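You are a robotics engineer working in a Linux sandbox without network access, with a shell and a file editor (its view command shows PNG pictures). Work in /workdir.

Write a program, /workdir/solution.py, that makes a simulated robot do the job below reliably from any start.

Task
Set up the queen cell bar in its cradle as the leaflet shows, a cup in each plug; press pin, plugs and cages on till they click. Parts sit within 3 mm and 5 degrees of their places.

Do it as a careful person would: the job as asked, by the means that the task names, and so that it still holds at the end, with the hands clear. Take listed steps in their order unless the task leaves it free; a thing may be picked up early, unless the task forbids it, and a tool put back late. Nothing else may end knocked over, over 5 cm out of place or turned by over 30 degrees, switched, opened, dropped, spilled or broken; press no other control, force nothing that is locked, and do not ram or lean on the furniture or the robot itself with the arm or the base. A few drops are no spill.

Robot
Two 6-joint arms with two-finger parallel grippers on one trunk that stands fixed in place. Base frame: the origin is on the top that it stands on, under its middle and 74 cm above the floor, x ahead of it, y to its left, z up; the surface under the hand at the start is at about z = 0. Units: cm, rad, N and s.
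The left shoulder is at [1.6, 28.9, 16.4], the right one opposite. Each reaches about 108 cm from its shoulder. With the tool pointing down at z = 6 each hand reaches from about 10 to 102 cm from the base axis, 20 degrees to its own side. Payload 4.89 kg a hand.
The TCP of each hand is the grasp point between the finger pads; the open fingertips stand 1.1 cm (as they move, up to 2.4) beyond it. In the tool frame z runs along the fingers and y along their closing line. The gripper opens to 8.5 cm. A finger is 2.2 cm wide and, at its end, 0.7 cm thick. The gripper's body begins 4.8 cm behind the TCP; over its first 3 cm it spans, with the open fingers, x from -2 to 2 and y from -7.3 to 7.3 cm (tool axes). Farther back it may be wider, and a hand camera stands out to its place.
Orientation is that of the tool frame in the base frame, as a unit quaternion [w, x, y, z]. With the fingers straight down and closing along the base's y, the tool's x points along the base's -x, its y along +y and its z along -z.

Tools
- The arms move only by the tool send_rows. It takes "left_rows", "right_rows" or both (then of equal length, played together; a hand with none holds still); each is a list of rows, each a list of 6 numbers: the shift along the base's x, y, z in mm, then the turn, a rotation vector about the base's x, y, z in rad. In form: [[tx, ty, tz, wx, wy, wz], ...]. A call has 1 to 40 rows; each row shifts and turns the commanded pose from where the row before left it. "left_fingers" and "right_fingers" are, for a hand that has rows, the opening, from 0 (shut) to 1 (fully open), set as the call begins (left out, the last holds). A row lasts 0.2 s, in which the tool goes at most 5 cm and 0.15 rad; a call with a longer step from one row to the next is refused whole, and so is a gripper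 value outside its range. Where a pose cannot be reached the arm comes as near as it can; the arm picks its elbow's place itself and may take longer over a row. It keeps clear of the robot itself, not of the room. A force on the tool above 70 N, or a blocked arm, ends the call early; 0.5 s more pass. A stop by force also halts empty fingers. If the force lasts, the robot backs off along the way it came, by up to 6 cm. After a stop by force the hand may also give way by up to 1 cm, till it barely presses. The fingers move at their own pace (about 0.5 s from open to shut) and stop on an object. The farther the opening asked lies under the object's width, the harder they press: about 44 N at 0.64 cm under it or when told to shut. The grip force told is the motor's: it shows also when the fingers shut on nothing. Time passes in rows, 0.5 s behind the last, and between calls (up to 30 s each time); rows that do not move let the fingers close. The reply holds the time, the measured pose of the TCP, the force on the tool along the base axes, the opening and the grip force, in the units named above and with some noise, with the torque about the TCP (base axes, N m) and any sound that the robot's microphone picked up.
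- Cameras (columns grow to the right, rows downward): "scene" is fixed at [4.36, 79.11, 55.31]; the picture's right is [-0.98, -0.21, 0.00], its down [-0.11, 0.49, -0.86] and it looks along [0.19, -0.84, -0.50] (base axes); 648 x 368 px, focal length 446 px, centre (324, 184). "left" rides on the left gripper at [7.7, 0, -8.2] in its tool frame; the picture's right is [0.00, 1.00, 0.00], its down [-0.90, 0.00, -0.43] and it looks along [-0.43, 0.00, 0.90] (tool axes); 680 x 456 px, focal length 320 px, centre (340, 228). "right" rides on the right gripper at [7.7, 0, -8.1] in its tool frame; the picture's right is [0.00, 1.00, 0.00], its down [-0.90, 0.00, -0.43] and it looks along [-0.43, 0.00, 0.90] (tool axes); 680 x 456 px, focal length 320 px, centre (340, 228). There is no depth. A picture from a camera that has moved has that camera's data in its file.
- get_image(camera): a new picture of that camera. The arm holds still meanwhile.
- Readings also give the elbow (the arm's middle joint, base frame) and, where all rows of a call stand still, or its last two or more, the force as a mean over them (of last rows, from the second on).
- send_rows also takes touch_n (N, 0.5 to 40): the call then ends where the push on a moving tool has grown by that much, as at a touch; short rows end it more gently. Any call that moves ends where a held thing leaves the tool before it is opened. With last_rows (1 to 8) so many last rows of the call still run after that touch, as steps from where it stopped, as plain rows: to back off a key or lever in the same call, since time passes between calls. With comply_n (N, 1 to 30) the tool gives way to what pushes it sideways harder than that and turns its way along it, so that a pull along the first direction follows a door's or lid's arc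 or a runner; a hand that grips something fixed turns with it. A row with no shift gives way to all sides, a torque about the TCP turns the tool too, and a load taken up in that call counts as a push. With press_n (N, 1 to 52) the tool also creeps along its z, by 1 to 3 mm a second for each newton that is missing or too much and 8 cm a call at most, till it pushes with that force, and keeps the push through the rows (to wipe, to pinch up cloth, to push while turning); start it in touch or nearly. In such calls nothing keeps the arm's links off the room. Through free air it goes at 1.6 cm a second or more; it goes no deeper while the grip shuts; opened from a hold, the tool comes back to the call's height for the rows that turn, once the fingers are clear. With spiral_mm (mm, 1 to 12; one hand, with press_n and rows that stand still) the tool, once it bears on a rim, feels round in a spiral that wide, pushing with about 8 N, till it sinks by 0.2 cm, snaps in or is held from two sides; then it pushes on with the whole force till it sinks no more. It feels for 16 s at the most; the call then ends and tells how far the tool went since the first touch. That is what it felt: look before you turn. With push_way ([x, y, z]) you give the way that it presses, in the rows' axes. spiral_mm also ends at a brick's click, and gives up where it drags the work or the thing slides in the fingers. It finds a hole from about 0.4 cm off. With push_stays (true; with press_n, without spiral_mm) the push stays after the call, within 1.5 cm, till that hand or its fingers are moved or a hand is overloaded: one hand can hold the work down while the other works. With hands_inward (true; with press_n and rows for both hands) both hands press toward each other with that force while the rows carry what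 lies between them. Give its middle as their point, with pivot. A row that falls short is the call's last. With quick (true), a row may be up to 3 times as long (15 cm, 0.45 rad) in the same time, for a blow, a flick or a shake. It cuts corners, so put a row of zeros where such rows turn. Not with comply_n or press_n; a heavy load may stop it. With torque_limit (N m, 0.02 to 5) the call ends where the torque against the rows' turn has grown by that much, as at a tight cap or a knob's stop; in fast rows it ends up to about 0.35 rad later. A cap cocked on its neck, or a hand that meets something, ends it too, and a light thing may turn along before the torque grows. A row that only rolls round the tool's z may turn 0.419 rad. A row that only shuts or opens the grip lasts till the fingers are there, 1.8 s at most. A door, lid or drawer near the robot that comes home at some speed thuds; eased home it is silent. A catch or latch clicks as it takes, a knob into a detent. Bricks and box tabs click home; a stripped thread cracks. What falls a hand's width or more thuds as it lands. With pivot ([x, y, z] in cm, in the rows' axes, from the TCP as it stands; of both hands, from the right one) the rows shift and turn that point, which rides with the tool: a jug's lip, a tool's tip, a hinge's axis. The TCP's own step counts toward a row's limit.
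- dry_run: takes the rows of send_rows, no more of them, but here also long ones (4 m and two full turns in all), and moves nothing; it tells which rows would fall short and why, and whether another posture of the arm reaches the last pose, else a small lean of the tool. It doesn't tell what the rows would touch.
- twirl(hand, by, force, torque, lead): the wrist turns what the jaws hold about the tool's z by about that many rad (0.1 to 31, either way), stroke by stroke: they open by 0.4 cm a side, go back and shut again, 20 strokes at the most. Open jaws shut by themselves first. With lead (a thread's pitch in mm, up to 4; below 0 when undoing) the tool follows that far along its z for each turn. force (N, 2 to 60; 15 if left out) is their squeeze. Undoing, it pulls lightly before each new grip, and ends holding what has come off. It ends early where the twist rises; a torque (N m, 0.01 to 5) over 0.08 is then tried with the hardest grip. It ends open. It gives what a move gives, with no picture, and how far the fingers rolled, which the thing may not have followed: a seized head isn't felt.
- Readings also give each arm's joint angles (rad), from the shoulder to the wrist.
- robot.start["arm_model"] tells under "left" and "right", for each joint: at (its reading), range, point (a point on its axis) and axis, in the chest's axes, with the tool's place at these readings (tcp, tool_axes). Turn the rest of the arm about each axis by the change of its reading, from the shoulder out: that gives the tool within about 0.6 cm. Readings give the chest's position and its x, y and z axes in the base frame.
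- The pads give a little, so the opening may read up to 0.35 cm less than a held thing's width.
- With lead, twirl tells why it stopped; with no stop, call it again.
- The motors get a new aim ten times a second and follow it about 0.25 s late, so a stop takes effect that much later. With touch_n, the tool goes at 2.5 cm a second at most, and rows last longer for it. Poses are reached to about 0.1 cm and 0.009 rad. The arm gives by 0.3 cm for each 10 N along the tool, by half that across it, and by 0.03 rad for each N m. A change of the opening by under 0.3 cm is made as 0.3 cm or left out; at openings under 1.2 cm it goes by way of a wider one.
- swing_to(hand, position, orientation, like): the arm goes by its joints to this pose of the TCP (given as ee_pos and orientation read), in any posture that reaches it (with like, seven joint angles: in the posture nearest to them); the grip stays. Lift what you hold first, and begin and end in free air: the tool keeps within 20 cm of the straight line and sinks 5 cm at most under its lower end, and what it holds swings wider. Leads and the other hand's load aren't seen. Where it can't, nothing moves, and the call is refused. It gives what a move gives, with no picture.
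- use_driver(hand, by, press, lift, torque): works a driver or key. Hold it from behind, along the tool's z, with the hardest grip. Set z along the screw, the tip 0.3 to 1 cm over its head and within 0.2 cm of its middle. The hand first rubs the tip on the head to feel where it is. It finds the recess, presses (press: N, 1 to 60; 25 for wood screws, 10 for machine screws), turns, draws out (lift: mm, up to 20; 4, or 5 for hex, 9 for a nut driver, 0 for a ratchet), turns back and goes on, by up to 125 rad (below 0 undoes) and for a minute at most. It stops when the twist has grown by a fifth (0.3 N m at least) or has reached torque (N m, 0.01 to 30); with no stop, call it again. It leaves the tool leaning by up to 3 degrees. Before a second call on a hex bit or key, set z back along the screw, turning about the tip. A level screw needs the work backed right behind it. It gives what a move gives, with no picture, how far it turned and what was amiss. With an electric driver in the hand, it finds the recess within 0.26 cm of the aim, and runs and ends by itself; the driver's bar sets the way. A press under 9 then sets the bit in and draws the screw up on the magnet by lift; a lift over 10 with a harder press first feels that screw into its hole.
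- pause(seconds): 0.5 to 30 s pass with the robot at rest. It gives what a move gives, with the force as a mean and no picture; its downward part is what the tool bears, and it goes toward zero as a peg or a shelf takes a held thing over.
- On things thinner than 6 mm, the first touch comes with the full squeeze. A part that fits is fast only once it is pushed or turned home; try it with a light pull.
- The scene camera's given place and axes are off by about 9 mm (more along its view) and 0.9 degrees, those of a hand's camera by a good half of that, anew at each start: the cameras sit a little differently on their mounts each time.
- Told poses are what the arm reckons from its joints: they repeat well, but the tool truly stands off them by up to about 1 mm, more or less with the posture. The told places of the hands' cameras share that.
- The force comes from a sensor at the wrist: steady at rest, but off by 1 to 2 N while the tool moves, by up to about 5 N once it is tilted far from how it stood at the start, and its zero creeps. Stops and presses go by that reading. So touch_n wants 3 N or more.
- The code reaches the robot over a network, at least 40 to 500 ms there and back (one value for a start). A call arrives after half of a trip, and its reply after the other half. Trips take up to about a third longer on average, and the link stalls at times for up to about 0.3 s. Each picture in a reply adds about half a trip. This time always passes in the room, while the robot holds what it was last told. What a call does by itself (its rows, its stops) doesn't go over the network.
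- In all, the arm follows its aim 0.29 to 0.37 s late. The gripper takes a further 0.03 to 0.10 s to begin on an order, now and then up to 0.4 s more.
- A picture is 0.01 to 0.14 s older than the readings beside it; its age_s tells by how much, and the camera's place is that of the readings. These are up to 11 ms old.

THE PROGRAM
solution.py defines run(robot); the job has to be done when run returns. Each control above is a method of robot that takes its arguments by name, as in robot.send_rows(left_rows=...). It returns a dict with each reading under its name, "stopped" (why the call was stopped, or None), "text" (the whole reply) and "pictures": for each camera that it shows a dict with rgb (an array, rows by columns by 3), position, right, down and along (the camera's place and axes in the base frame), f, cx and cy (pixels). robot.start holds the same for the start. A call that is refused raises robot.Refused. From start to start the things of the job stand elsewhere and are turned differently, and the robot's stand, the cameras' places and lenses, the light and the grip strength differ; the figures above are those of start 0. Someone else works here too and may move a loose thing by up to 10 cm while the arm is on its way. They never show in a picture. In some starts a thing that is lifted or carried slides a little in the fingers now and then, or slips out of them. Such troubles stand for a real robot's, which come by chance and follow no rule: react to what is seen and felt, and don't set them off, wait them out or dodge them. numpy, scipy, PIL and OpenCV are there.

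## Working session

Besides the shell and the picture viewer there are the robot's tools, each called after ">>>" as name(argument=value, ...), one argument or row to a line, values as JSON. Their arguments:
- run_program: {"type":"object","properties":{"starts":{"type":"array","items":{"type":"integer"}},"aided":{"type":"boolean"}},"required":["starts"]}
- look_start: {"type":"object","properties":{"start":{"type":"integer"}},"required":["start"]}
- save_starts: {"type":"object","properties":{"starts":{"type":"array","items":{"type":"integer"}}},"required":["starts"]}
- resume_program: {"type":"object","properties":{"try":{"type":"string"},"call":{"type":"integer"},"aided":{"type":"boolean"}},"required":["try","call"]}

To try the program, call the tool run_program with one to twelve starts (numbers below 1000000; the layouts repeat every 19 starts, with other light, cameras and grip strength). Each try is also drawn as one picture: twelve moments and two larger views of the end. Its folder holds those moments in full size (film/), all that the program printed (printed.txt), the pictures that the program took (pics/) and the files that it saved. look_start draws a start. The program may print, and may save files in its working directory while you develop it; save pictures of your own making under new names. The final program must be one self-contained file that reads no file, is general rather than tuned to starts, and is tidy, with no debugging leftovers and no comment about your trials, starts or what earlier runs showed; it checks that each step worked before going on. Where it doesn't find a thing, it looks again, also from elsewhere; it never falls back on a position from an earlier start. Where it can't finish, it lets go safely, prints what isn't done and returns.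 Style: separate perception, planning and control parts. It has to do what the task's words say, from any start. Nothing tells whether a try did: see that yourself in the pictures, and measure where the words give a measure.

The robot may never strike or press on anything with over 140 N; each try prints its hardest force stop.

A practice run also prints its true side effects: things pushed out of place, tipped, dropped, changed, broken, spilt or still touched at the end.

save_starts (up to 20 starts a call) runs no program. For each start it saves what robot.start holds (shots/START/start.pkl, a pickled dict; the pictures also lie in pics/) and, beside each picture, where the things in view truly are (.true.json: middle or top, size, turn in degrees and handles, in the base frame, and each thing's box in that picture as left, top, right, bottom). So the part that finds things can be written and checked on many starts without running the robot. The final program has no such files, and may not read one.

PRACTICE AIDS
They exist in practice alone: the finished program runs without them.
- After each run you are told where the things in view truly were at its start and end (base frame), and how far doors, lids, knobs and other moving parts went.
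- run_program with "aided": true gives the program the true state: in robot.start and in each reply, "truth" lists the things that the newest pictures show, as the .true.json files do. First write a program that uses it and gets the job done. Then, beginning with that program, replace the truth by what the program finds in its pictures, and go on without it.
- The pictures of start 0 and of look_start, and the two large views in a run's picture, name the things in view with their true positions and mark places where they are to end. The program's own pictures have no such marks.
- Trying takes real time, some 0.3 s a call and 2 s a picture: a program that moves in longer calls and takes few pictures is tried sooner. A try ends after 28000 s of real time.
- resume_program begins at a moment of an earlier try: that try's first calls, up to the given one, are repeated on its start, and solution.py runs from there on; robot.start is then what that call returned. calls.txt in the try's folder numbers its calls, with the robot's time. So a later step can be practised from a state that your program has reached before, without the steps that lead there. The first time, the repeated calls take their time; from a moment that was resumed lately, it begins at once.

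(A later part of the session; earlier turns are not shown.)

```bash
cd /workdir && ls -la && ls src runs && wc -l src/*.py && cat build.py && cat src/a_head.py
```

```text
total 208
drwxr-xr-x  9 agent agent  4096 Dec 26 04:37 .
drwxr-xr-x 22 root  root   4096 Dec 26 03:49 ..
drwxr-xr-x  2 agent agent  4096 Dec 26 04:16 __pycache__
-rw-r--r--  1 agent agent   240 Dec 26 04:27 build.py
-rw-r--r--  1 agent agent   376 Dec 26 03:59 cal0.npy
-rw-r--r--  1 agent agent 48552 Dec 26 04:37 core.py
-rw-r--r--  1 agent agent  9585 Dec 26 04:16 core0.py
-rw-r--r--  1 agent agent  4206 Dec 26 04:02 dev.py
-rw-r--r--  1 agent agent  2273 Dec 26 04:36 devlib.py
-rw-r--r--  1 agent agent  2076 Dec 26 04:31 exp_survey.py
-rw-r--r--  1 agent agent  3055 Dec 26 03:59 fit_cradle.py
-rw-r--r--  1 agent agent  1314 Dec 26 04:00 fit_cradle2.py
-rw-r--r--  1 agent agent  2066 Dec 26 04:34 fit_dims.py
-rw-r--r--  1 agent agent  1757 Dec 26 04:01 fit_fing.py
-rw-r--r--  1 agent agent  3434 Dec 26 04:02 fit_parts.py
-rw-r--r--  1 agent agent  1551 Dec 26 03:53 lib0.py
-rw-r--r--  1 agent agent  2270 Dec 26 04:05 lib1.py
-rw-r--r--  1 agent agent  1046 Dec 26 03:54 mont.py
drwxr-xr-x  2 agent agent  4096 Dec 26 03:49 pics
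drwxr-xr-x 24 agent agent  4096 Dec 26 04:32 runs
drwxr-xr-x 20 agent agent  4096 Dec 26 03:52 shots
-rw-r--r--  1 agent agent 48552 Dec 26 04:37 solution.py
drwxr-xr-x  2 agent agent  4096 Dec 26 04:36 src
drwxr-xr-x  3 agent agent  4096 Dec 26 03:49 start0
-rw-r--r--  1 agent agent  1827 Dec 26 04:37 t1.py
-rw-r--r--  1 agent agent   651 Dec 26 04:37 t2.py
drwxr-xr-x  2 agent agent  4096 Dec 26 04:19 v
runs:
002_start7
003_start0
004_start0
005_start0
006_start0
007_start0
008_start0
009_start0
010_start0
011_start0
012_start0
012_start1
012_start2
013_start0
013_start1
013_start10
013_start3
013_start4
013_start5
013_start6
013_start7
013_start9

src:
a_head.py
b_view.py
c_find.py
d_kin.py
e_plan.py
g_ctrl.py
  311 src/a_head.py
  189 src/b_view.py
  241 src/c_find.py
   87 src/d_kin.py
  130 src/e_plan.py
   96 src/g_ctrl.py
 1054 total
import sys,glob
tail=sys.argv[1:] 
src=''.join(open(f).read() for f in sorted(glob.glob('/workdir/src/*.py')))
open('/workdir/core.py','w').write(src)
open('/workdir/solution.py','w').write(src+''.join('\n\n'+open(t).read() for t in tail))
"""Sets up the queen cell bar: bar into the cradle, then pin, plugs, cups and cages.

Lengths are in cm, angles in rad, forces in N.  The file has five parts:
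shapes (what the things and the hand look like), perception (pictures to
poses), planning (grasps and paths that touch nothing), control (the arms)
and the job itself.
"""
import itertools
from dataclasses import dataclass, field

import cv2
import numpy as np
from scipy.spatial import cKDTree
from scipy.spatial.transform import Rotation

# =============================================================================
# Shapes
# =============================================================================

UP = np.array([0.0, 0.0, 1.0])
TOOL_DOWN = np.diag([-1.0, 1.0, -1.0])
UPRIGHT, LYING, INVERTED = 1, 0, -1


def turn(vector):
    return Rotation.from_rotvec(vector).as_matrix()


def unit(vector):
    return vector / (np.linalg.norm(vector, axis=-1, keepdims=True) + 1e-12)


def wrap(angle):
    return (angle + np.pi) % (2 * np.pi) - np.pi


def heading(yaw):
    return np.array([np.cos(yaw), np.sin(yaw), 0.0])


def tool_axes(yaw, tilt=0.0, roll=0.0):
    """Tool orientation; a positive tilt raises the camera's side of the hand."""
    return Rotation.from_euler("ZYX", [yaw, tilt, roll]).as_matrix() @ TOOL_DOWN


def tool_angles(axes):
    return Rotation.from_matrix(axes @ TOOL_DOWN).as_euler("ZYX")


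@dataclass(eq=False)
class Pose:
    p: np.ndarray
    R: np.ndarray

    def __matmul__(self, other):
        return Pose(self.p + self.R @ other.p, self.R @ other.R)

    def inverse(self):
        return Pose(-self.R.T @ self.p, self.R.T)

    def apply(self, points):
        return points @ self.R.T + self.p

    def shifted(self, shift):
        return Pose(self.p + shift, self.R)

    @property
    def axis(self):
        return self.R[:, 2]

    @property
    def yaw(self):
        return np.arctan2(self.R[1, 0], self.R[0, 0])


def level_pose(x, y, z, yaw=0.0):
    return Pose(np.array([x, y, z], float), turn(UP * yaw))


def axis_pose(foot, axis):
    """Pose of a round part from the middle of its foot and its axis."""
    z = unit(np.asarray(axis, float))
    y = unit(np.cross(UP, z)) if abs(z[2]) < 0.999 else unit(np.cross(z, [1.0, 0.0, 0.0]))
    return Pose(np.asarray(foot, float), np.column_stack([np.cross(y, z), y, z]))


def stacked(poses):
    return np.array([pose.p for pose in poses]), np.array([pose.R for pose in poses])


def circle(x, radius, z, count):
    """Points and tangents of a level circle."""
    a = (np.arange(count) + 0.5) * 2 * np.pi / count
    c, s = np.cos(a), np.sin(a)
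    return np.column_stack([x + radius * c, radius * s, np.full(count, z)]), np.column_stack([-s, c, 0 * c])


def segment(a, b, pitch):
    """Points and tangents of a straight edge, without its ends."""
    a, b = np.array(a, float), np.array(b, float)
    count = int(np.linalg.norm(b - a) / pitch) + 1
    t = 0.05 + 0.9 * (np.arange(count)[:, None] + 0.5) / count
    return a + t * (b - a), np.tile(unit(b - a), (count, 1))


def corners(box):
    return np.array(list(itertools.product(*zip(*box))), float)


class Shape:
    """A union of boxes (two corners) and upright cylinders (x, radius, from z, to z)."""

    def __init__(self, name, boxes=(), cylinders=(), mouths=(), pitch=0.25):
        self.name, self.boxes, self.cylinders, self.pitch = name, boxes, cylinders, pitch
        self.solids = [corners(box) for box in boxes]
        self.solids += [np.vstack([circle(x, r, z, 24)[0] for z in ends]) for x, r, *ends in cylinders]
        self.rims = [segment(a, b, pitch) for box in boxes
                     for a, b in itertools.combinations(corners(box), 2) if np.sum(a != b) == 1]
        rings = [(x, r, z) for x, r, *ends in cylinders for z in ends] + list(mouths)
        self.rims += [circle(x, r, z, max(12, int(2 * np.pi * r / pitch))) for x, r, z in rings]
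        self.cloud = self.surface_points()

    def surface_points(self, pitch=0.35):
        def steps(a, b):
            return np.linspace(a, b, int((b - a) / pitch) + 2)

        points = []
        for lo, hi in self.boxes:
            grid = np.stack(np.meshgrid(*map(steps, lo, hi)), axis=-1).reshape(-1, 3)
            points.append(grid[((grid == hi) | (grid == lo)).any(1)])
        for x, r, *ends in self.cylinders:
            rings = [(r, z) for z in steps(*ends)] + [(q, z) for q in steps(0, r)[:-1] for z in ends]
            points += [circle(x, q, z, int(2 * np.pi * q / pitch) + 2)[0] for q, z in rings]
        return np.vstack(points)

    def hides(self, points, eye):
        """Which points, in the shape's frame, the shape hides from the eye."""
        rays = eye - points
        rays[np.abs(rays) < 1e-9] = 1e-9
        hidden = np.zeros(len(points), bool)
        for lo, hi in self.boxes:
            a, b = (np.add(lo, 0.01) - points) / rays, (np.subtract(hi, 0.01) - points) / rays
            hidden |= np.minimum(a, b).max(1).clip(0) < np.maximum(a, b).min(1)
        square = (rays[:, :2] ** 2).sum(1)
        for x, r, bottom, top in self.cylinders:
            offset = points[:, :2] - (x, 0)
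            middle = -(offset * rays[:, :2]).sum(1) / square
            half = np.sqrt((middle ** 2 - ((offset ** 2).sum(1) - (r - 0.01) ** 2) / square).clip(0))
            a, b = (bottom - 0.001 - points[:, 2]) / rays[:, 2], (top - 0.002 - points[:, 2]) / rays[:, 2]
            enter, leave = np.maximum(np.minimum(a, b), middle - half), np.minimum(np.maximum(a, b), middle + half)
            hidden |= enter.clip(0.002) < leave
        return hidden

    def edges(self, eye):
        """Points and tangents of the edges and outlines that the eye can see."""
        lines = list(self.rims)
        for x, r, bottom, top in self.cylinders:
            bearing = np.arctan2(eye[1], eye[0] - x)
            spread = np.arccos(min(1, r / (np.hypot(eye[0] - x, eye[1]) + 1e-9)))
            for side in (bearing - spread, bearing + spread):
                foot = r * heading(side) + (x, 0, 0)
                lines.append(segment(foot + bottom * UP, foot + top * UP, self.pitch))
        points, tangents = (np.vstack(column) for column in zip(*lines))
        seen = ~self.hides(points, eye)
        return points[seen], tangents[seen]


class RoundPart(Shape):
    """A small part, round about z, which runs from its foot to its top.

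    sections: radius, from z, to z.  mouth: radius and z of its opening.
    band: the section that the fingers take.  floor: the lowest z for a
    fingertip while it goes home.  home: its foot's height over the bar's
    underside when seated.  squeeze: how far under its width the fingers are
    set.  press: the force that seats it.  stances: how it can rest on the
    table, the usual way first.
    """

    def __init__(self, name, colour, sections, mouth, band, floor, home, squeeze, press, clicks, stances):
        super().__init__(name, cylinders=[(0, *s) for s in sections], mouths=[(0, *mouth)] if mouth else [],
                         pitch=0.18 * max(s[0] for s in sections))
        self.colour, self.mouth, self.floor, self.home = colour, mouth, floor, home
        self.squeeze, self.press, self.clicks, self.stances = squeeze, press, clicks, stances
        self.radius, self.length = max(s[0] for s in sections), sections[-1][2]
        self.width, self.band = 2 * sections[band][0], sections[band][1:]
        self.middle = UP * self.length / 2
        self.spheres = np.array([(0, 0, z, 1.15 * self.radius) for z in np.linspace(
            0.6 * self.radius, self.length - 0.6 * self.radius, round(self.length / self.radius))])

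    def resting(self, stance, x, y, yaw=0.0, level=0.0):
        """Its pose on a level surface, given its middle and, if it lies, the way to its top."""
        axis = heading(yaw) if stance == LYING else stance * UP
        height = self.radius if stance == LYING else self.length / 2
        return axis_pose(np.array([x, y, level + height]) - axis * self.length / 2, axis)


class Bar(Shape):
    """The cell bar: x along it, z up from its underside."""

    RINGS = (-9.5, -3.5, 3.5, 9.5)

    def __init__(self):
        super().__init__("bar", boxes=[((-14.5, -1.25, 0), (14.5, 1.25, 1.0))],
                         cylinders=[(x, 1.25, 1.0, 1.8) for x in self.RINGS],
                         mouths=[(x, 0.82, 1.8) for x in self.RINGS] + [(0, 0.3, 1.0)], pitch=0.4)
        self.colour, self.width, self.squeeze, self.press, self.clicks = "cream", 2.5, 0.7, 12, False
        self.middle = 0.9 * UP
        self.spheres = np.array([(x, y, 0.9, 1.0) for x in np.linspace(-13.7, 13.7, 24) for y in (-0.4, 0.4)])


class Leaflet:
    """The standing leaflet: x along its lower edge, y toward its reader."""

    def __init__(self):
        profile = np.array([(9.65, 0), (-3.9, 26.5), (-9.65, 0)])
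        self.solids = [np.array([(x, y, z) for x in (-21, 21) for y, z in profile])]
        shares = np.linspace(0, 1, 40)[:, None]
        slopes = np.vstack([foot + shares * (profile[1] - foot) for foot in profile[::2]])
        ends = np.vstack([np.linspace(a, b, 20) for a, b in zip(slopes[:40], slopes[40:])])
        self.cloud = np.array([(x, *point) for x in np.linspace(-21, 21, 56) for point in slopes]
                              + [(x, *point) for x in (-21, 21) for point in ends])


def cradle_boxes():
    boxes = [((-16.96, -3.78, 0.25), (16.96, 3.78, 1.0)), ((-14.54, -0.99, 1.0), (14.54, 0.99, 2.6))]
    for end in (1, -1):
        spans = [((14.54, -2.16), (15.95, 2.16)), ((12.62, 1.3), (14.54, 2.16)), ((12.62, -2.16), (14.54, -1.3))]
        for (x0, y0), (x1, y1) in spans:
            boxes.append(((min(end * x0, end * x1), y0, 1.0), (max(end * x0, end * x1), y1, 3.43)))
    return boxes


LEAFLET = Leaflet()
CRADLE = Shape("cradle", boxes=cradle_boxes(), pitch=0.6)
RAIL_TOP = 2.6
BAR = Bar()
PIN = RoundPart("pin", "blue", [(0.28, 0, 0.75), (0.8, 0.75, 2.0)], None,
                band=1, floor=0.9, home=0.23, squeeze=0.7, press=25, clicks=True, stances=(LYING, INVERTED))
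PLUG = RoundPart("plug", "cream", [(0.8, 0, 0.7), (1.05, 0.7, 1.55), (0.8, 1.55, 2.2)], (0.5, 2.2),
                 band=1, floor=0.9, home=1.1, squeeze=0.8, press=25, clicks=True,
                 stances=(UPRIGHT, LYING, INVERTED))
CUP = RoundPart("cup", "brown", [(0.47, 0, 0.6), (0.6, 0.6, 1.7)], (0.43, 1.7),
                band=1, floor=0.8, home=2.7, squeeze=0.25, press=6, clicks=False,
                stances=(UPRIGHT, LYING, INVERTED))
CAGE = RoundPart("cage", "orange", [(1.48, 0, 1.3), (1.43, 1.3, 7.2)], (1.3, 0),
                 band=1, floor=3.6, home=1.0, squeeze=0.7, press=25, clicks=True,
                 stances=(LYING, UPRIGHT, INVERTED))


@dataclass(eq=False)
class Thing:
    shape: Shape
    pose: Pose
    detail: float = 0.0  # pixels per cm in the picture that the pose is from

    @property
    def stance(self):
        return round(self.pose.axis[2])

    @property
    def middle(self):
        return self.pose.apply(self.shape.middle)

    @property
    def cloud(self):
        return self.pose.apply(self.shape.cloud)


def fingertip(opening):
    """How far the fingertips stand beyond the TCP; the fingers swing on parallel links."""
    return np.sqrt(5.7 ** 2 - (0.5 * opening - 0.65) ** 2) - 3.32


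PAD_HALF_WIDTH = 1.1
FULL_OPENING = 8.5
CAMERA_MOUNT = Pose(np.array([7.7, 0.0, -8.1]), Rotation.from_euler("zyx", [np.pi / 2, -0.445, 0]).as_matrix())


def hand_spheres(opening):
    """Rows of x, y, z, radius in the tool frame: (the two pads, the rest of the hand)."""
    tip, gap = fingertip(opening), opening / 2
    pads, rest = [], []
    for side in (1, -1):
        pads += [(x, side * (gap + y), tip, 0.0) for x in (-1.1, 0, 1.1) for y in (0, 0.72)]
        pads += [(x, side * (gap + 0.36), tip - z, 0.37) for x in (-0.75, 0, 0.75) for z in (0.37, 1, 1.7, 2.5, 3.3)]
        pads += [(x, side * (gap + y), tip - z, 0.55) for x in (-0.3, 0.3) for y, z in ((0.7, 1.5), (0.9, 2.4), (1, 3.3))]
        joint, knuckle = np.array([gap + 1.5, tip - 4.8]), np.array([5.8, -7.4])
        for y, z in np.linspace(joint, knuckle, 4):
            rest += [(x, side * y, z, 1.5) for x in (-0.5, 0.5)]
        rest += [(0, side * 2.6, -6.9, 2.2), (0, side * 4.2, -9.2, 2.2)]
    rest += [(0, 0, -6.9, 2.2), (0, 0, -10.6, 4.0), (0, 0, -13.0, 4.2)]
    rest += [(8.4, 0, -9.6, 2.3), (5.3, 0, -11.3, 1.6), (-4.0, 0, -9.4, 1.9), (-4.0, 0, -11.6, 1.9)]
    return np.array(pads), np.array(rest)


def finger_solids(opening):
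    """Corners, in the tool frame, of convex solids that cover the fingers and their links."""
    tip, gap = fingertip(opening), opening / 2
    solids = []
    for side in ((1, 1, 1), (1, -1, 1)):
        pad = corners(((-1.15, gap, tip - 3.8), (1.15, gap + 0.75, tip)))
        back = corners(((-0.9, gap + 0.3, tip - 5.6), (0.9, gap + 2.0, tip - 2.6)))
        joint = corners(((-1.0, gap + 0.6, tip - 5.8), (1.0, gap + 2.3, tip - 4.1)))
        knuckle = corners(((-1.0, 4.8, -8.2), (1.0, 7.0, -6.6)))
        link = corners(((-2.0, 0.6, -8.2), (2.0, 2.4, -7.0)))
        solids += [np.vstack(parts) * side for parts in ((pad,), (pad[::2], back, pad[1::2] * (0.7, 1, 1) + (0, 0.3, -0.6)),
                                                         (joint, knuckle), (joint, link))]
    return solids


BALL = unit(np.array([v for v in itertools.product((-1, 0, 1), repeat=3) if any(v)], float)) * 1.1
```

```bash
cd /workdir && cat src/b_view.py src/c_find.py
```

```text
# =============================================================================
# Perception
# =============================================================================

class Camera:
    """What is learnt about a hand camera: how it sits, how high its arm truly stands, its colours."""

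    def __init__(self):
        self.correction = Pose(np.zeros(3), np.eye(3))
        self.lift = np.zeros(3)
        self.table_tone = None


class View:
    """One picture, with its pixels sorted by colour."""

    def __init__(self, picture, camera, tool, opening, robot_spheres):
        axes = np.column_stack([picture["right"], picture["down"], picture["along"]])
        self.told = Pose(np.array(picture["position"], float), Rotation.from_matrix(axes).as_matrix())
        self.camera, self.tool, self.opening, self.robot_spheres = camera, tool, opening, robot_spheres
        self.focal, self.centre = picture["f"], np.array([picture["cx"], picture["cy"]]) - 0.5
        rgb = np.asarray(picture["rgb"], np.float32)
        self.size = rgb.shape[:2]
        self.lab = cv2.cvtColor(cv2.GaussianBlur(rgb, (0, 0), 0.6) / 255, cv2.COLOR_RGB2Lab) * np.float32([1, 1.5, 1])
        self.colours = self.sort_colours(cv2.GaussianBlur(rgb, (0, 0), 0.8))
        self.robot_mask = None, None

    def sort_colours(self, rgb):
        """Colours are told by their ratios, measured against the table's."""
        log = np.log(rgb + 8)
        ratios = log[..., [0, 2]] - log[..., [1]]
        if self.camera.table_tone is None:
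            lit = ratios[rgb[..., 1] > 0.8 * np.median(rgb[..., 1])]
            self.camera.table_tone = np.median(lit[lit[:, 0] < np.percentile(lit[:, 0], 10) + 0.08], axis=0)
        red, blue = np.moveaxis(ratios - self.camera.table_tone, 2, 0)
        self.blueness = blue
        table = (red < 0.15) & (np.abs(blue) < 0.27)
        light = rgb[..., 1] / (np.median(rgb[..., 1][table]) if table.any() else 100)
        orange = (blue < -0.55) & (red > 0.55)
        brown = (red + 0.5 * blue > 0.36) & (red > 0.38) & ~orange
        plain = ~table & ~orange & ~brown & (blue < 0.27)
        cream = plain & ((light > 0.85) | (light > 0.45) & (blue < -0.1))
        return {"table": table, "blue": blue >= 0.27, "orange": orange, "brown": brown,
                "cream": cream, "dark": plain & ~cream}

    @property
    def blocked(self):
        """Pixels that the fingers or the arms may cover."""
        if self.robot_mask[0] is not self.camera.correction:
            self.robot_mask = self.camera.correction, self.draw_robot()
        return self.robot_mask[1]

    def draw_robot(self):
        mask = np.zeros(self.size, np.uint8)
        for solid in finger_solids(self.opening):
            self.fill(mask, self.tool.apply(solid) + self.camera.lift)
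        mask = cv2.dilate(mask, np.ones((9, 9), np.uint8))
        local = self.pose.inverse().apply(self.robot_spheres[:, :3])
        for centre, depth, radius in zip(self.robot_spheres[:, :3], local[:, 2], self.robot_spheres[:, 3]):
            if depth > radius + 1:
                self.fill(mask, centre + radius * BALL)
        return mask > 0

    @property
    def pose(self):
        return (self.told @ self.camera.correction).shifted(self.camera.lift)

    def project(self, points, pose=None):
        pose = pose or self.pose
        local = (points - pose.p) @ pose.R
        return self.focal * local[..., :2] / local[..., 2:].clip(0.3) + self.centre

    def on_level(self, pixels, z):
        """Where the rays of these pixels meet the level z."""
        flat = (np.asarray(pixels, float) - self.centre) / self.focal
        pose = self.pose
        rays = np.concatenate([flat, np.ones(flat.shape[:-1] + (1,))], axis=-1) @ pose.R.T
        return pose.p + rays * (z - pose.p[2]) / np.minimum(rays[..., 2:], -1e-3)

    def scale_at(self, point):
        """Pixels per cm."""
        return self.focal / max(1.0, (point - self.pose.p) @ self.pose.axis)

    def inside(self, pixels, margin=2):
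        return ((pixels > margin) & (pixels < np.array(self.size[::-1]) - 1 - margin)).all(-1)

    def read(self, mask, pixels):
        columns, rows = np.moveaxis(np.clip(np.rint(pixels), 0, np.array(self.size[::-1]) - 1).astype(int), -1, 0)
        return mask[rows, columns]

    def shows(self, points):
        pixels = self.project(points)
        return self.inside(pixels) & ~self.read(self.blocked, pixels)

    def fill(self, mask, solid):
        """Paints a convex solid, given by its corners, into a mask."""
        pose = self.pose
        depth = (solid - pose.p) @ pose.axis - 1.0
        front, back = solid[depth > 0], solid[depth <= 0]
        if not len(front):
            return
        near, far = depth[depth > 0, None, None], depth[None, depth <= 0, None]
        cut = (front[:, None] + (back[None] - front[:, None]) * near / (near - far)).reshape(-1, 3)
        hull = cv2.convexHull(np.rint(8 * self.project(np.vstack([front, cut]))).astype(np.int32))
        cv2.fillConvexPoly(mask, hull, 1, shift=3)

    def silhouette(self, things, grown=0):
        mask = np.zeros(self.size, np.uint8)
        for thing in things:
            for solid in thing.shape.solids:
                self.fill(mask, thing.pose.apply(solid))
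        return cv2.dilate(mask, np.ones((2 * grown + 1,) * 2, np.uint8)) > 0

    def sample(self, pixels):
        grid = pixels.reshape(len(pixels), -1, 2).astype(np.float32)
        values = cv2.remap(self.lab, grid, None, cv2.INTER_LINEAR, borderMode=cv2.BORDER_REPLICATE)
        return values.reshape(pixels.shape[:-1] + (3,))


def perpendicular(directions):
    return unit(directions)[..., ::-1] * (-1, 1)


class EdgeMatch:
    """The edges of a thing's model, each paired with the nearest strong edge in a picture."""

    def __init__(self, view, thing, reach, blocked, shift=0.0):
        self.view = view
        points, tangents = thing.shape.edges(thing.pose.inverse().apply(view.pose.p))
        pixels = view.project(thing.pose.apply(points))
        normals = perpendicular(view.project(thing.pose.apply(points + 0.01 * tangents)) - pixels)
        pixels = pixels + shift
        self.expected = len(points)
        seen = view.inside(pixels, 3) & ~view.read(blocked, pixels)
        self.points, self.normals, pixels = points[seen], normals[seen], pixels[seen]
        self.offsets, self.strength = self.search(pixels, reach) if seen.any() else (np.zeros(0), np.zeros(0))
        self.found = pixels + self.offsets[:, None] * self.normals
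        self.weights = (self.strength / 5).clip(0, 1) * (self.strength > 1.2)

    def search(self, pixels, reach):
        steps = np.arange(-reach - 1, reach + 1.01, 0.5)
        across = pixels[:, None] + steps[:, None] * self.normals[:, None]
        along = perpendicular(self.normals)[:, None]
        profile = sum(self.view.sample(across + k * along) for k in (-1, 0, 1)) / 3
        slope = np.linalg.norm(profile[:, 2:] - profile[:, :-2], axis=2)
        before, here, after = slope[:, :-2], slope[:, 1:-1], slope[:, 2:]
        merit = np.sqrt(here) * ((here >= before) & (here >= after)) * np.exp(-(steps[2:-2] / reach) ** 2)
        best = np.arange(len(pixels)), merit.argmax(1)
        between = 0.25 * (before - after)[best] / np.minimum((before - 2 * here + after)[best], -1e-6)
        return steps[2:-2][best[1]] + between.clip(-0.5, 0.5), here[best] * (merit[best] > 0)

    def errors(self, pose, camera_pose=None):
        pixels = self.view.project(pose.apply(self.points), camera_pose)
        return ((pixels - self.found) * self.normals).sum(1) * self.weights

    @property
    def support(self):
        """For each edge point, from 0 to 1, how well the picture bears it out."""
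        return self.weights * np.exp(-(self.offsets / 1.2) ** 2)


def improve(errors, x, prior, spread, scale):
    """One Gauss-Newton step in which errors well over the scale count little."""
    base = errors(x)
    slopes = np.column_stack([(errors(x + step) - base) / 1e-4 for step in 1e-4 * np.eye(len(x))])
    step = np.zeros(len(x))
    for _ in range(8):
        weighted = slopes.T / (1 + ((base + slopes @ step) / scale) ** 2)
        step = -np.linalg.solve(weighted @ slopes + np.diag(spread ** -2.0), weighted @ base + (x - prior) / spread ** 2)
    return x + step


def refine(views, shape, pose_of, start, spread, reaches, blocked=None):
    """Moves a model, by the parameters of pose_of, till its edges lie on the pictures' edges."""
    x = np.array(start, float)
    blocked = blocked or [view.blocked for view in views]
    for reach in reaches:
        matches = [EdgeMatch(view, Thing(shape, pose_of(x)), reach, mask) for view, mask in zip(views, blocked)]

        def errors(y):
            pose = pose_of(y)
            return np.concatenate([match.errors(pose) for match in matches])

        x = improve(errors, x, start, np.array(spread, float), max(0.5, reach / 3))
    return x, [EdgeMatch(view, Thing(shape, pose_of(x)), 2, mask) for view, mask in zip(views, blocked)]


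def disc(size):
    return cv2.getStructuringElement(cv2.MORPH_ELLIPSE, (int(size) // 2 * 2 + 1,) * 2)


def opened(mask, size):
    return cv2.morphologyEx(mask.astype(np.uint8), cv2.MORPH_OPEN, disc(size)) > 0


def closed(mask, size):
    return cv2.morphologyEx(mask.astype(np.uint8), cv2.MORPH_CLOSE, disc(size)) > 0


def grown(mask, size):
    return cv2.dilate(mask.astype(np.uint8), disc(size)) > 0


class TableMap:
    """A grid over the table top, for gathering what several pictures show of it."""

    PITCH = 0.4
    POINTS = np.stack(np.meshgrid(np.arange(-14, 90, PITCH), np.arange(-76, 76, PITCH), [0.0], indexing="ij"), -1)[:, :, 0]

    @classmethod
    def share(cls, views, masks, z=0.0):
        """For each cell, in what share of the views that see it the mask is set."""
        hits, seen = 0, 0
        for view, mask in zip(views, masks):
            pixels = view.project(cls.POINTS + z * UP)
            shown = view.inside(pixels) & ~view.read(view.blocked, pixels)
            hits, seen = hits + (shown & view.read(mask, pixels)), seen + shown
        return hits / np.maximum(seen, 1)

    @classmethod
    def oblongs(cls, evidence, length, width, yaws, allowed=True):
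        """Yields the merit and pose of oblongs that are full of evidence with none round them, best first."""
        steps = cls.PITCH * np.arange(-(half := int(np.hypot(length, width) / 2 / cls.PITCH) + 6), half + 1)
        merits = []
        for yaw in yaws:
            along = np.abs(steps[:, None] * np.cos(yaw) + steps * np.sin(yaw)) - length / 2
            across = np.abs(steps * np.cos(yaw) - steps[:, None] * np.sin(yaw)) - width / 2
            out = np.maximum(along, across)
            inner, border = (out < 0) & (out > -2), (out > 0) & (out < 1.6)
            kernel = inner / inner.sum() - border / border.sum()
            merits.append(cv2.filter2D(evidence.astype(np.float32), -1, kernel, borderType=cv2.BORDER_REPLICATE))
        merit, turned = np.where(allowed, np.max(merits, axis=0), -1), np.argmax(merits, axis=0)
        while True:
            cell = np.unravel_index(merit.argmax(), merit.shape)
            yield merit[cell], level_pose(*cls.POINTS[cell], yaws[turned[cell]])
            merit[np.linalg.norm(cls.POINTS - cls.POINTS[cell], axis=2) < 3] = -1


def find_cradle(views):
    brown = TableMap.share(views, [view.colours["brown"] for view in views], 1.2)
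    merit, pose = next(TableMap.oblongs(brown, 34.5, 8, np.radians(np.arange(0, 180, 2))))
    return pose if merit > 0.5 else None


def best_shift(view, thing, mask, reach):
    """The shift in pixels that lays a thing's silhouette best on a mask."""
    model = view.silhouette([thing])[reach:-reach, reach:-reach].astype(np.float32)
    evidence = np.where(view.blocked, 0, np.where(mask, 1, -1)).astype(np.float32)
    column, row = cv2.minMaxLoc(cv2.matchTemplate(evidence, model, cv2.TM_CCORR))[3]
    return np.array([column, row]) - reach


def calibrate(views, cradle):
    """Finds from several views of the cradle how their camera sits, and where the cradle is.

    Each view may also stand off a little by itself, as the arm's told poses do.
    Returns the cradle's pose and the share of its edges that the pictures bear out.
    """
    camera = views[0].camera
    spread = np.r_[3, 3, 0.1, 0.02, [0.6] * 3, [0.012] * 3, [0.01] * 3 * len(views)]
    x = prior = np.r_[cradle.p[:2], cradle.yaw, np.zeros(len(spread) - 3)]

    def unpack(y):
        return level_pose(y[0], y[1], 0, y[2]), y[3] * UP, Pose(y[4:7], turn(y[7:10])), y[10:].reshape(-1, 3)

    def errors(y):
        pose, lift, correction, offsets = unpack(y)
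        return np.concatenate([match.errors(pose, (match.view.told @ correction).shifted(lift + offset))
                               for match, offset in zip(matches, offsets)])

    pose, camera.lift, camera.correction, offsets = unpack(x)
    for reach, scale, by_colour in [(7, 30, True), (6, 3, True), (5, 1.5, True), (4, 1, False)] + [(2.5, 0.5, False)] * 3:
        matches = []
        for view, offset in zip(views, offsets):
            thing = Thing(CRADLE, pose.shifted(-offset))
            shift = best_shift(view, thing, view.colours["brown"], 50) if by_colour else 0.0
            matches.append(EdgeMatch(view, thing, reach, view.blocked, shift))
        x = improve(errors, x, prior, spread, scale)
        pose, camera.lift, camera.correction, offsets = unpack(x)
    return pose, np.concatenate([match.support for match in matches]).mean()


def find_leaflet(free):
    x, y, _ = np.moveaxis(TableMap.POINTS, 2, 0)
    merit, pose = next(TableMap.oblongs(~free, 42, 19.3, np.radians(np.arange(66, 115, 1.5)),
                                        (x > 45) & (x < 75) & (np.abs(y) < 42)))
    return Thing(LEAFLET, pose) if merit > 0.3 else None


def fit_bar(views, pose, level, reaches=(5, 4, 3, 2, 2), blocked=None):
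    """The bar lying level near this pose, and how well the pictures bear it out."""
    def pose_of(x):
        return level_pose(x[0], x[1], level, x[2])

    x, matches = refine(views, BAR, pose_of, [*pose.p[:2], pose.yaw], [1, 1, 0.1], reaches, blocked)
    support = np.concatenate([match.support for match in matches])
    on_rings = np.concatenate([match.points[:, 2] > 1.5 for match in matches])
    quality = min(support[on_rings].mean(), support.mean()) if on_rings.sum() > 20 else 0.0
    return Thing(BAR, pose_of(x), views[0].scale_at(pose.p)), quality


def find_bar(views):
    wood = TableMap.share(views, [view.colours["cream"] | view.colours["brown"] for view in views], 0.9)
    places = TableMap.oblongs(wood, 29.2, 2.7, np.radians(np.arange(0, 180, 1.5)))
    for merit, pose in itertools.islice(places, 8):
        if merit > 0.4:
            fits = [fit_bar(views, pose.shifted(along * pose.R[:, 0]), 0.0) for along in (-1.4, -0.7, 0, 0.7, 1.4)]
            bar, quality = max(fits, key=lambda fit: fit[1])
            bar.info = [round(f[1], 2) for f in fits]
            if quality > 0.5:
                return bar
    return None


DIRECTIONS = np.array([heading(a)[:2] for a in np.arange(24) * np.pi / 12])


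def part_masks(view, shape):
    """Yields masks in which such a part may stand out, ever stricter so as to part it from neighbours."""
    colours, blue = view.colours, view.blueness
    if shape is PIN:
        yield colours["blue"]
        yield blue > 0.18
    elif shape is PLUG:
        for limit in (-1, -0.22, -0.18, -0.14):
            yield opened(colours["cream"] & (blue > limit), 3)
    elif shape is CUP:
        yield ~colours["table"] & ~opened(colours["cream"], 3) & ~colours["blue"] | colours["brown"]
        yield closed(colours["brown"], 5)
    else:
        yield opened(closed(~colours["table"], 5), 5)
        for limit in (-0.3, -0.42, -0.55, -0.75):
            yield opened(closed(~colours["table"] & (blue < limit), 7), 5)


def patches(view, shape, mask, ignored):
    """Yields the pixels of each whole patch of the mask that has this part's size and colour."""
    count, labels, stats, centres = cv2.connectedComponentsWithStats((mask & ~ignored).astype(np.uint8))
    for i in range(1, count):
        left, top, width, height, area = stats[i]
        scale = view.scale_at(view.on_level(centres[i], shape.radius))
        if scale < 4.5 or not 1.4 * shape.radius ** 2 < area / scale ** 2 < 4.5 * shape.radius * shape.length:
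            continue
        if not view.inside(np.array([(left, top), (left + width, top + height)]), 3).all():
            continue
        window = np.s_[top - 4:top + height + 4, left - 4:left + width + 4]
        patch = labels[window] == i
        ring = grown(patch, 9) & ~grown(patch, 5)
        least_share = {CAGE: 0.08, CUP: 0.15}.get(shape, 0.5)
        if (view.colours[shape.colour][window][patch].mean() > least_share
                and view.colours["table"][window][ring].mean() > 0.4
                and not view.blocked[window][grown(patch, 3)].any()):
            yield np.argwhere(patch)[:, ::-1] + (left - 4, top - 4)


def outline_guesses(view, shape, pixels):
    """The resting poses whose outlines are most like the patch's, as (misfit in cm, stance, x, y, yaw)."""
    reach = (pixels @ DIRECTIONS.T).max(0)
    centre = 2 * (reach @ DIRECTIONS) / len(DIRECTIONS)
    hull = np.vstack(shape.solids)
    guesses = {}
    for stance in shape.stances:
        height = shape.resting(stance, 0, 0).apply(shape.middle)[2]
        first = view.on_level(centre, height)
        scale = view.scale_at(first)
        for yaw in np.arange(36) * np.pi / 18 if stance == LYING else [0.0]:
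            gaps = reach - (view.project(shape.resting(stance, *first[:2], yaw).apply(hull)) @ DIRECTIONS.T).max(0)
            shift = 2 * (gaps @ DIRECTIONS) / len(DIRECTIONS)
            gaps = gaps - DIRECTIONS @ shift
            misfit = np.sqrt(np.mean((gaps - np.clip(gaps.mean(), -1, 1)) ** 2)) / scale
            guesses.setdefault(stance, []).append((misfit, stance, *view.on_level(centre + shift, height)[:2], yaw))
    best = [min(options) for options in guesses.values()]
    lying = min(guesses[LYING])
    return best + [min(guess for guess in guesses[LYING] if abs(wrap(guess[4] - lying[4])) > 2.6)]


def lattice_contrast(view, thing):
    """Above zero if a cage's plain band lies at the end where this pose has it."""
    eye = thing.pose.inverse().apply(view.pose.p)
    around = np.arctan2(eye[1], eye[0]) + np.linspace(-0.75, 0.75, 21)
    ring = 1.45 * np.array([heading(a) for a in around])
    roughness = []
    for heights in (np.linspace(0.55, 1.05, 5), CAGE.length - np.linspace(0.55, 1.05, 5)):
        values = view.sample(view.project(thing.pose.apply(ring + heights[:, None, None] * UP)))
        roughness.append(np.linalg.norm(values[:, 4:] + values[:, :-4] - 2 * values[:, 2:-2], axis=2).mean())
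    return np.log((roughness[1] + 0.5) / (roughness[0] + 0.5))


def fit_resting(view, shape, stance, x, y, yaw, blocked, reaches=(3, 2, 2)):
    """A round part resting near this place, and the match of its edges."""
    def pose_of(v):
        return shape.resting(stance, *v)

    v, (match,) = refine([view], shape, pose_of, [x, y, yaw], [0.5, 0.5, 0.3], reaches, [blocked])
    return Thing(shape, pose_of(v), view.scale_at(pose_of(v).p)), match


def explain(view, shape, pixels, ignored):
    """The resting part that best explains a patch, or None."""
    guesses = outline_guesses(view, shape, pixels)
    scale = view.scale_at(np.r_[guesses[0][2:4], shape.radius])
    allowed = 0.05 * shape.radius + 0.02 * shape.length + 0.5 / scale
    best, best_merit = None, -0.2
    for misfit, stance, x, y, yaw in guesses:
        if misfit > allowed:
            continue
        thing, match = fit_resting(view, shape, stance, x, y, yaw, ignored)
        usual = stance == shape.stances[0]
        merit = (match.support - 0.4).sum() / len(shape.rims[0][0]) / 4 - misfit / allowed + usual * (0.2 + 4 / scale) + 0.2
        if shape is CAGE and stance == LYING:
            merit += lattice_contrast(view, thing)
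        if len(match.points) > (0.7 if usual else 0.8) * match.expected and match.support.mean() > 0.4 and merit > best_merit:
            best, best_merit = thing, merit
            thing.info = (misfit / allowed, match.support.mean(), merit)
    return best


def find_parts(view, ignored):
    """The round parts that lie free on the table in one picture."""
    found, taken = [], np.zeros(view.size, bool)
    for shape in (CAGE, PIN, PLUG, CUP):
        for mask in part_masks(view, shape):
            for pixels in patches(view, shape, mask, ignored):
                thing = view.read(taken, pixels).mean() < 0.5 and explain(view, shape, pixels, ignored)
                if thing:
                    found.append(thing)
                    taken |= view.silhouette([thing], 1)
    return found
```

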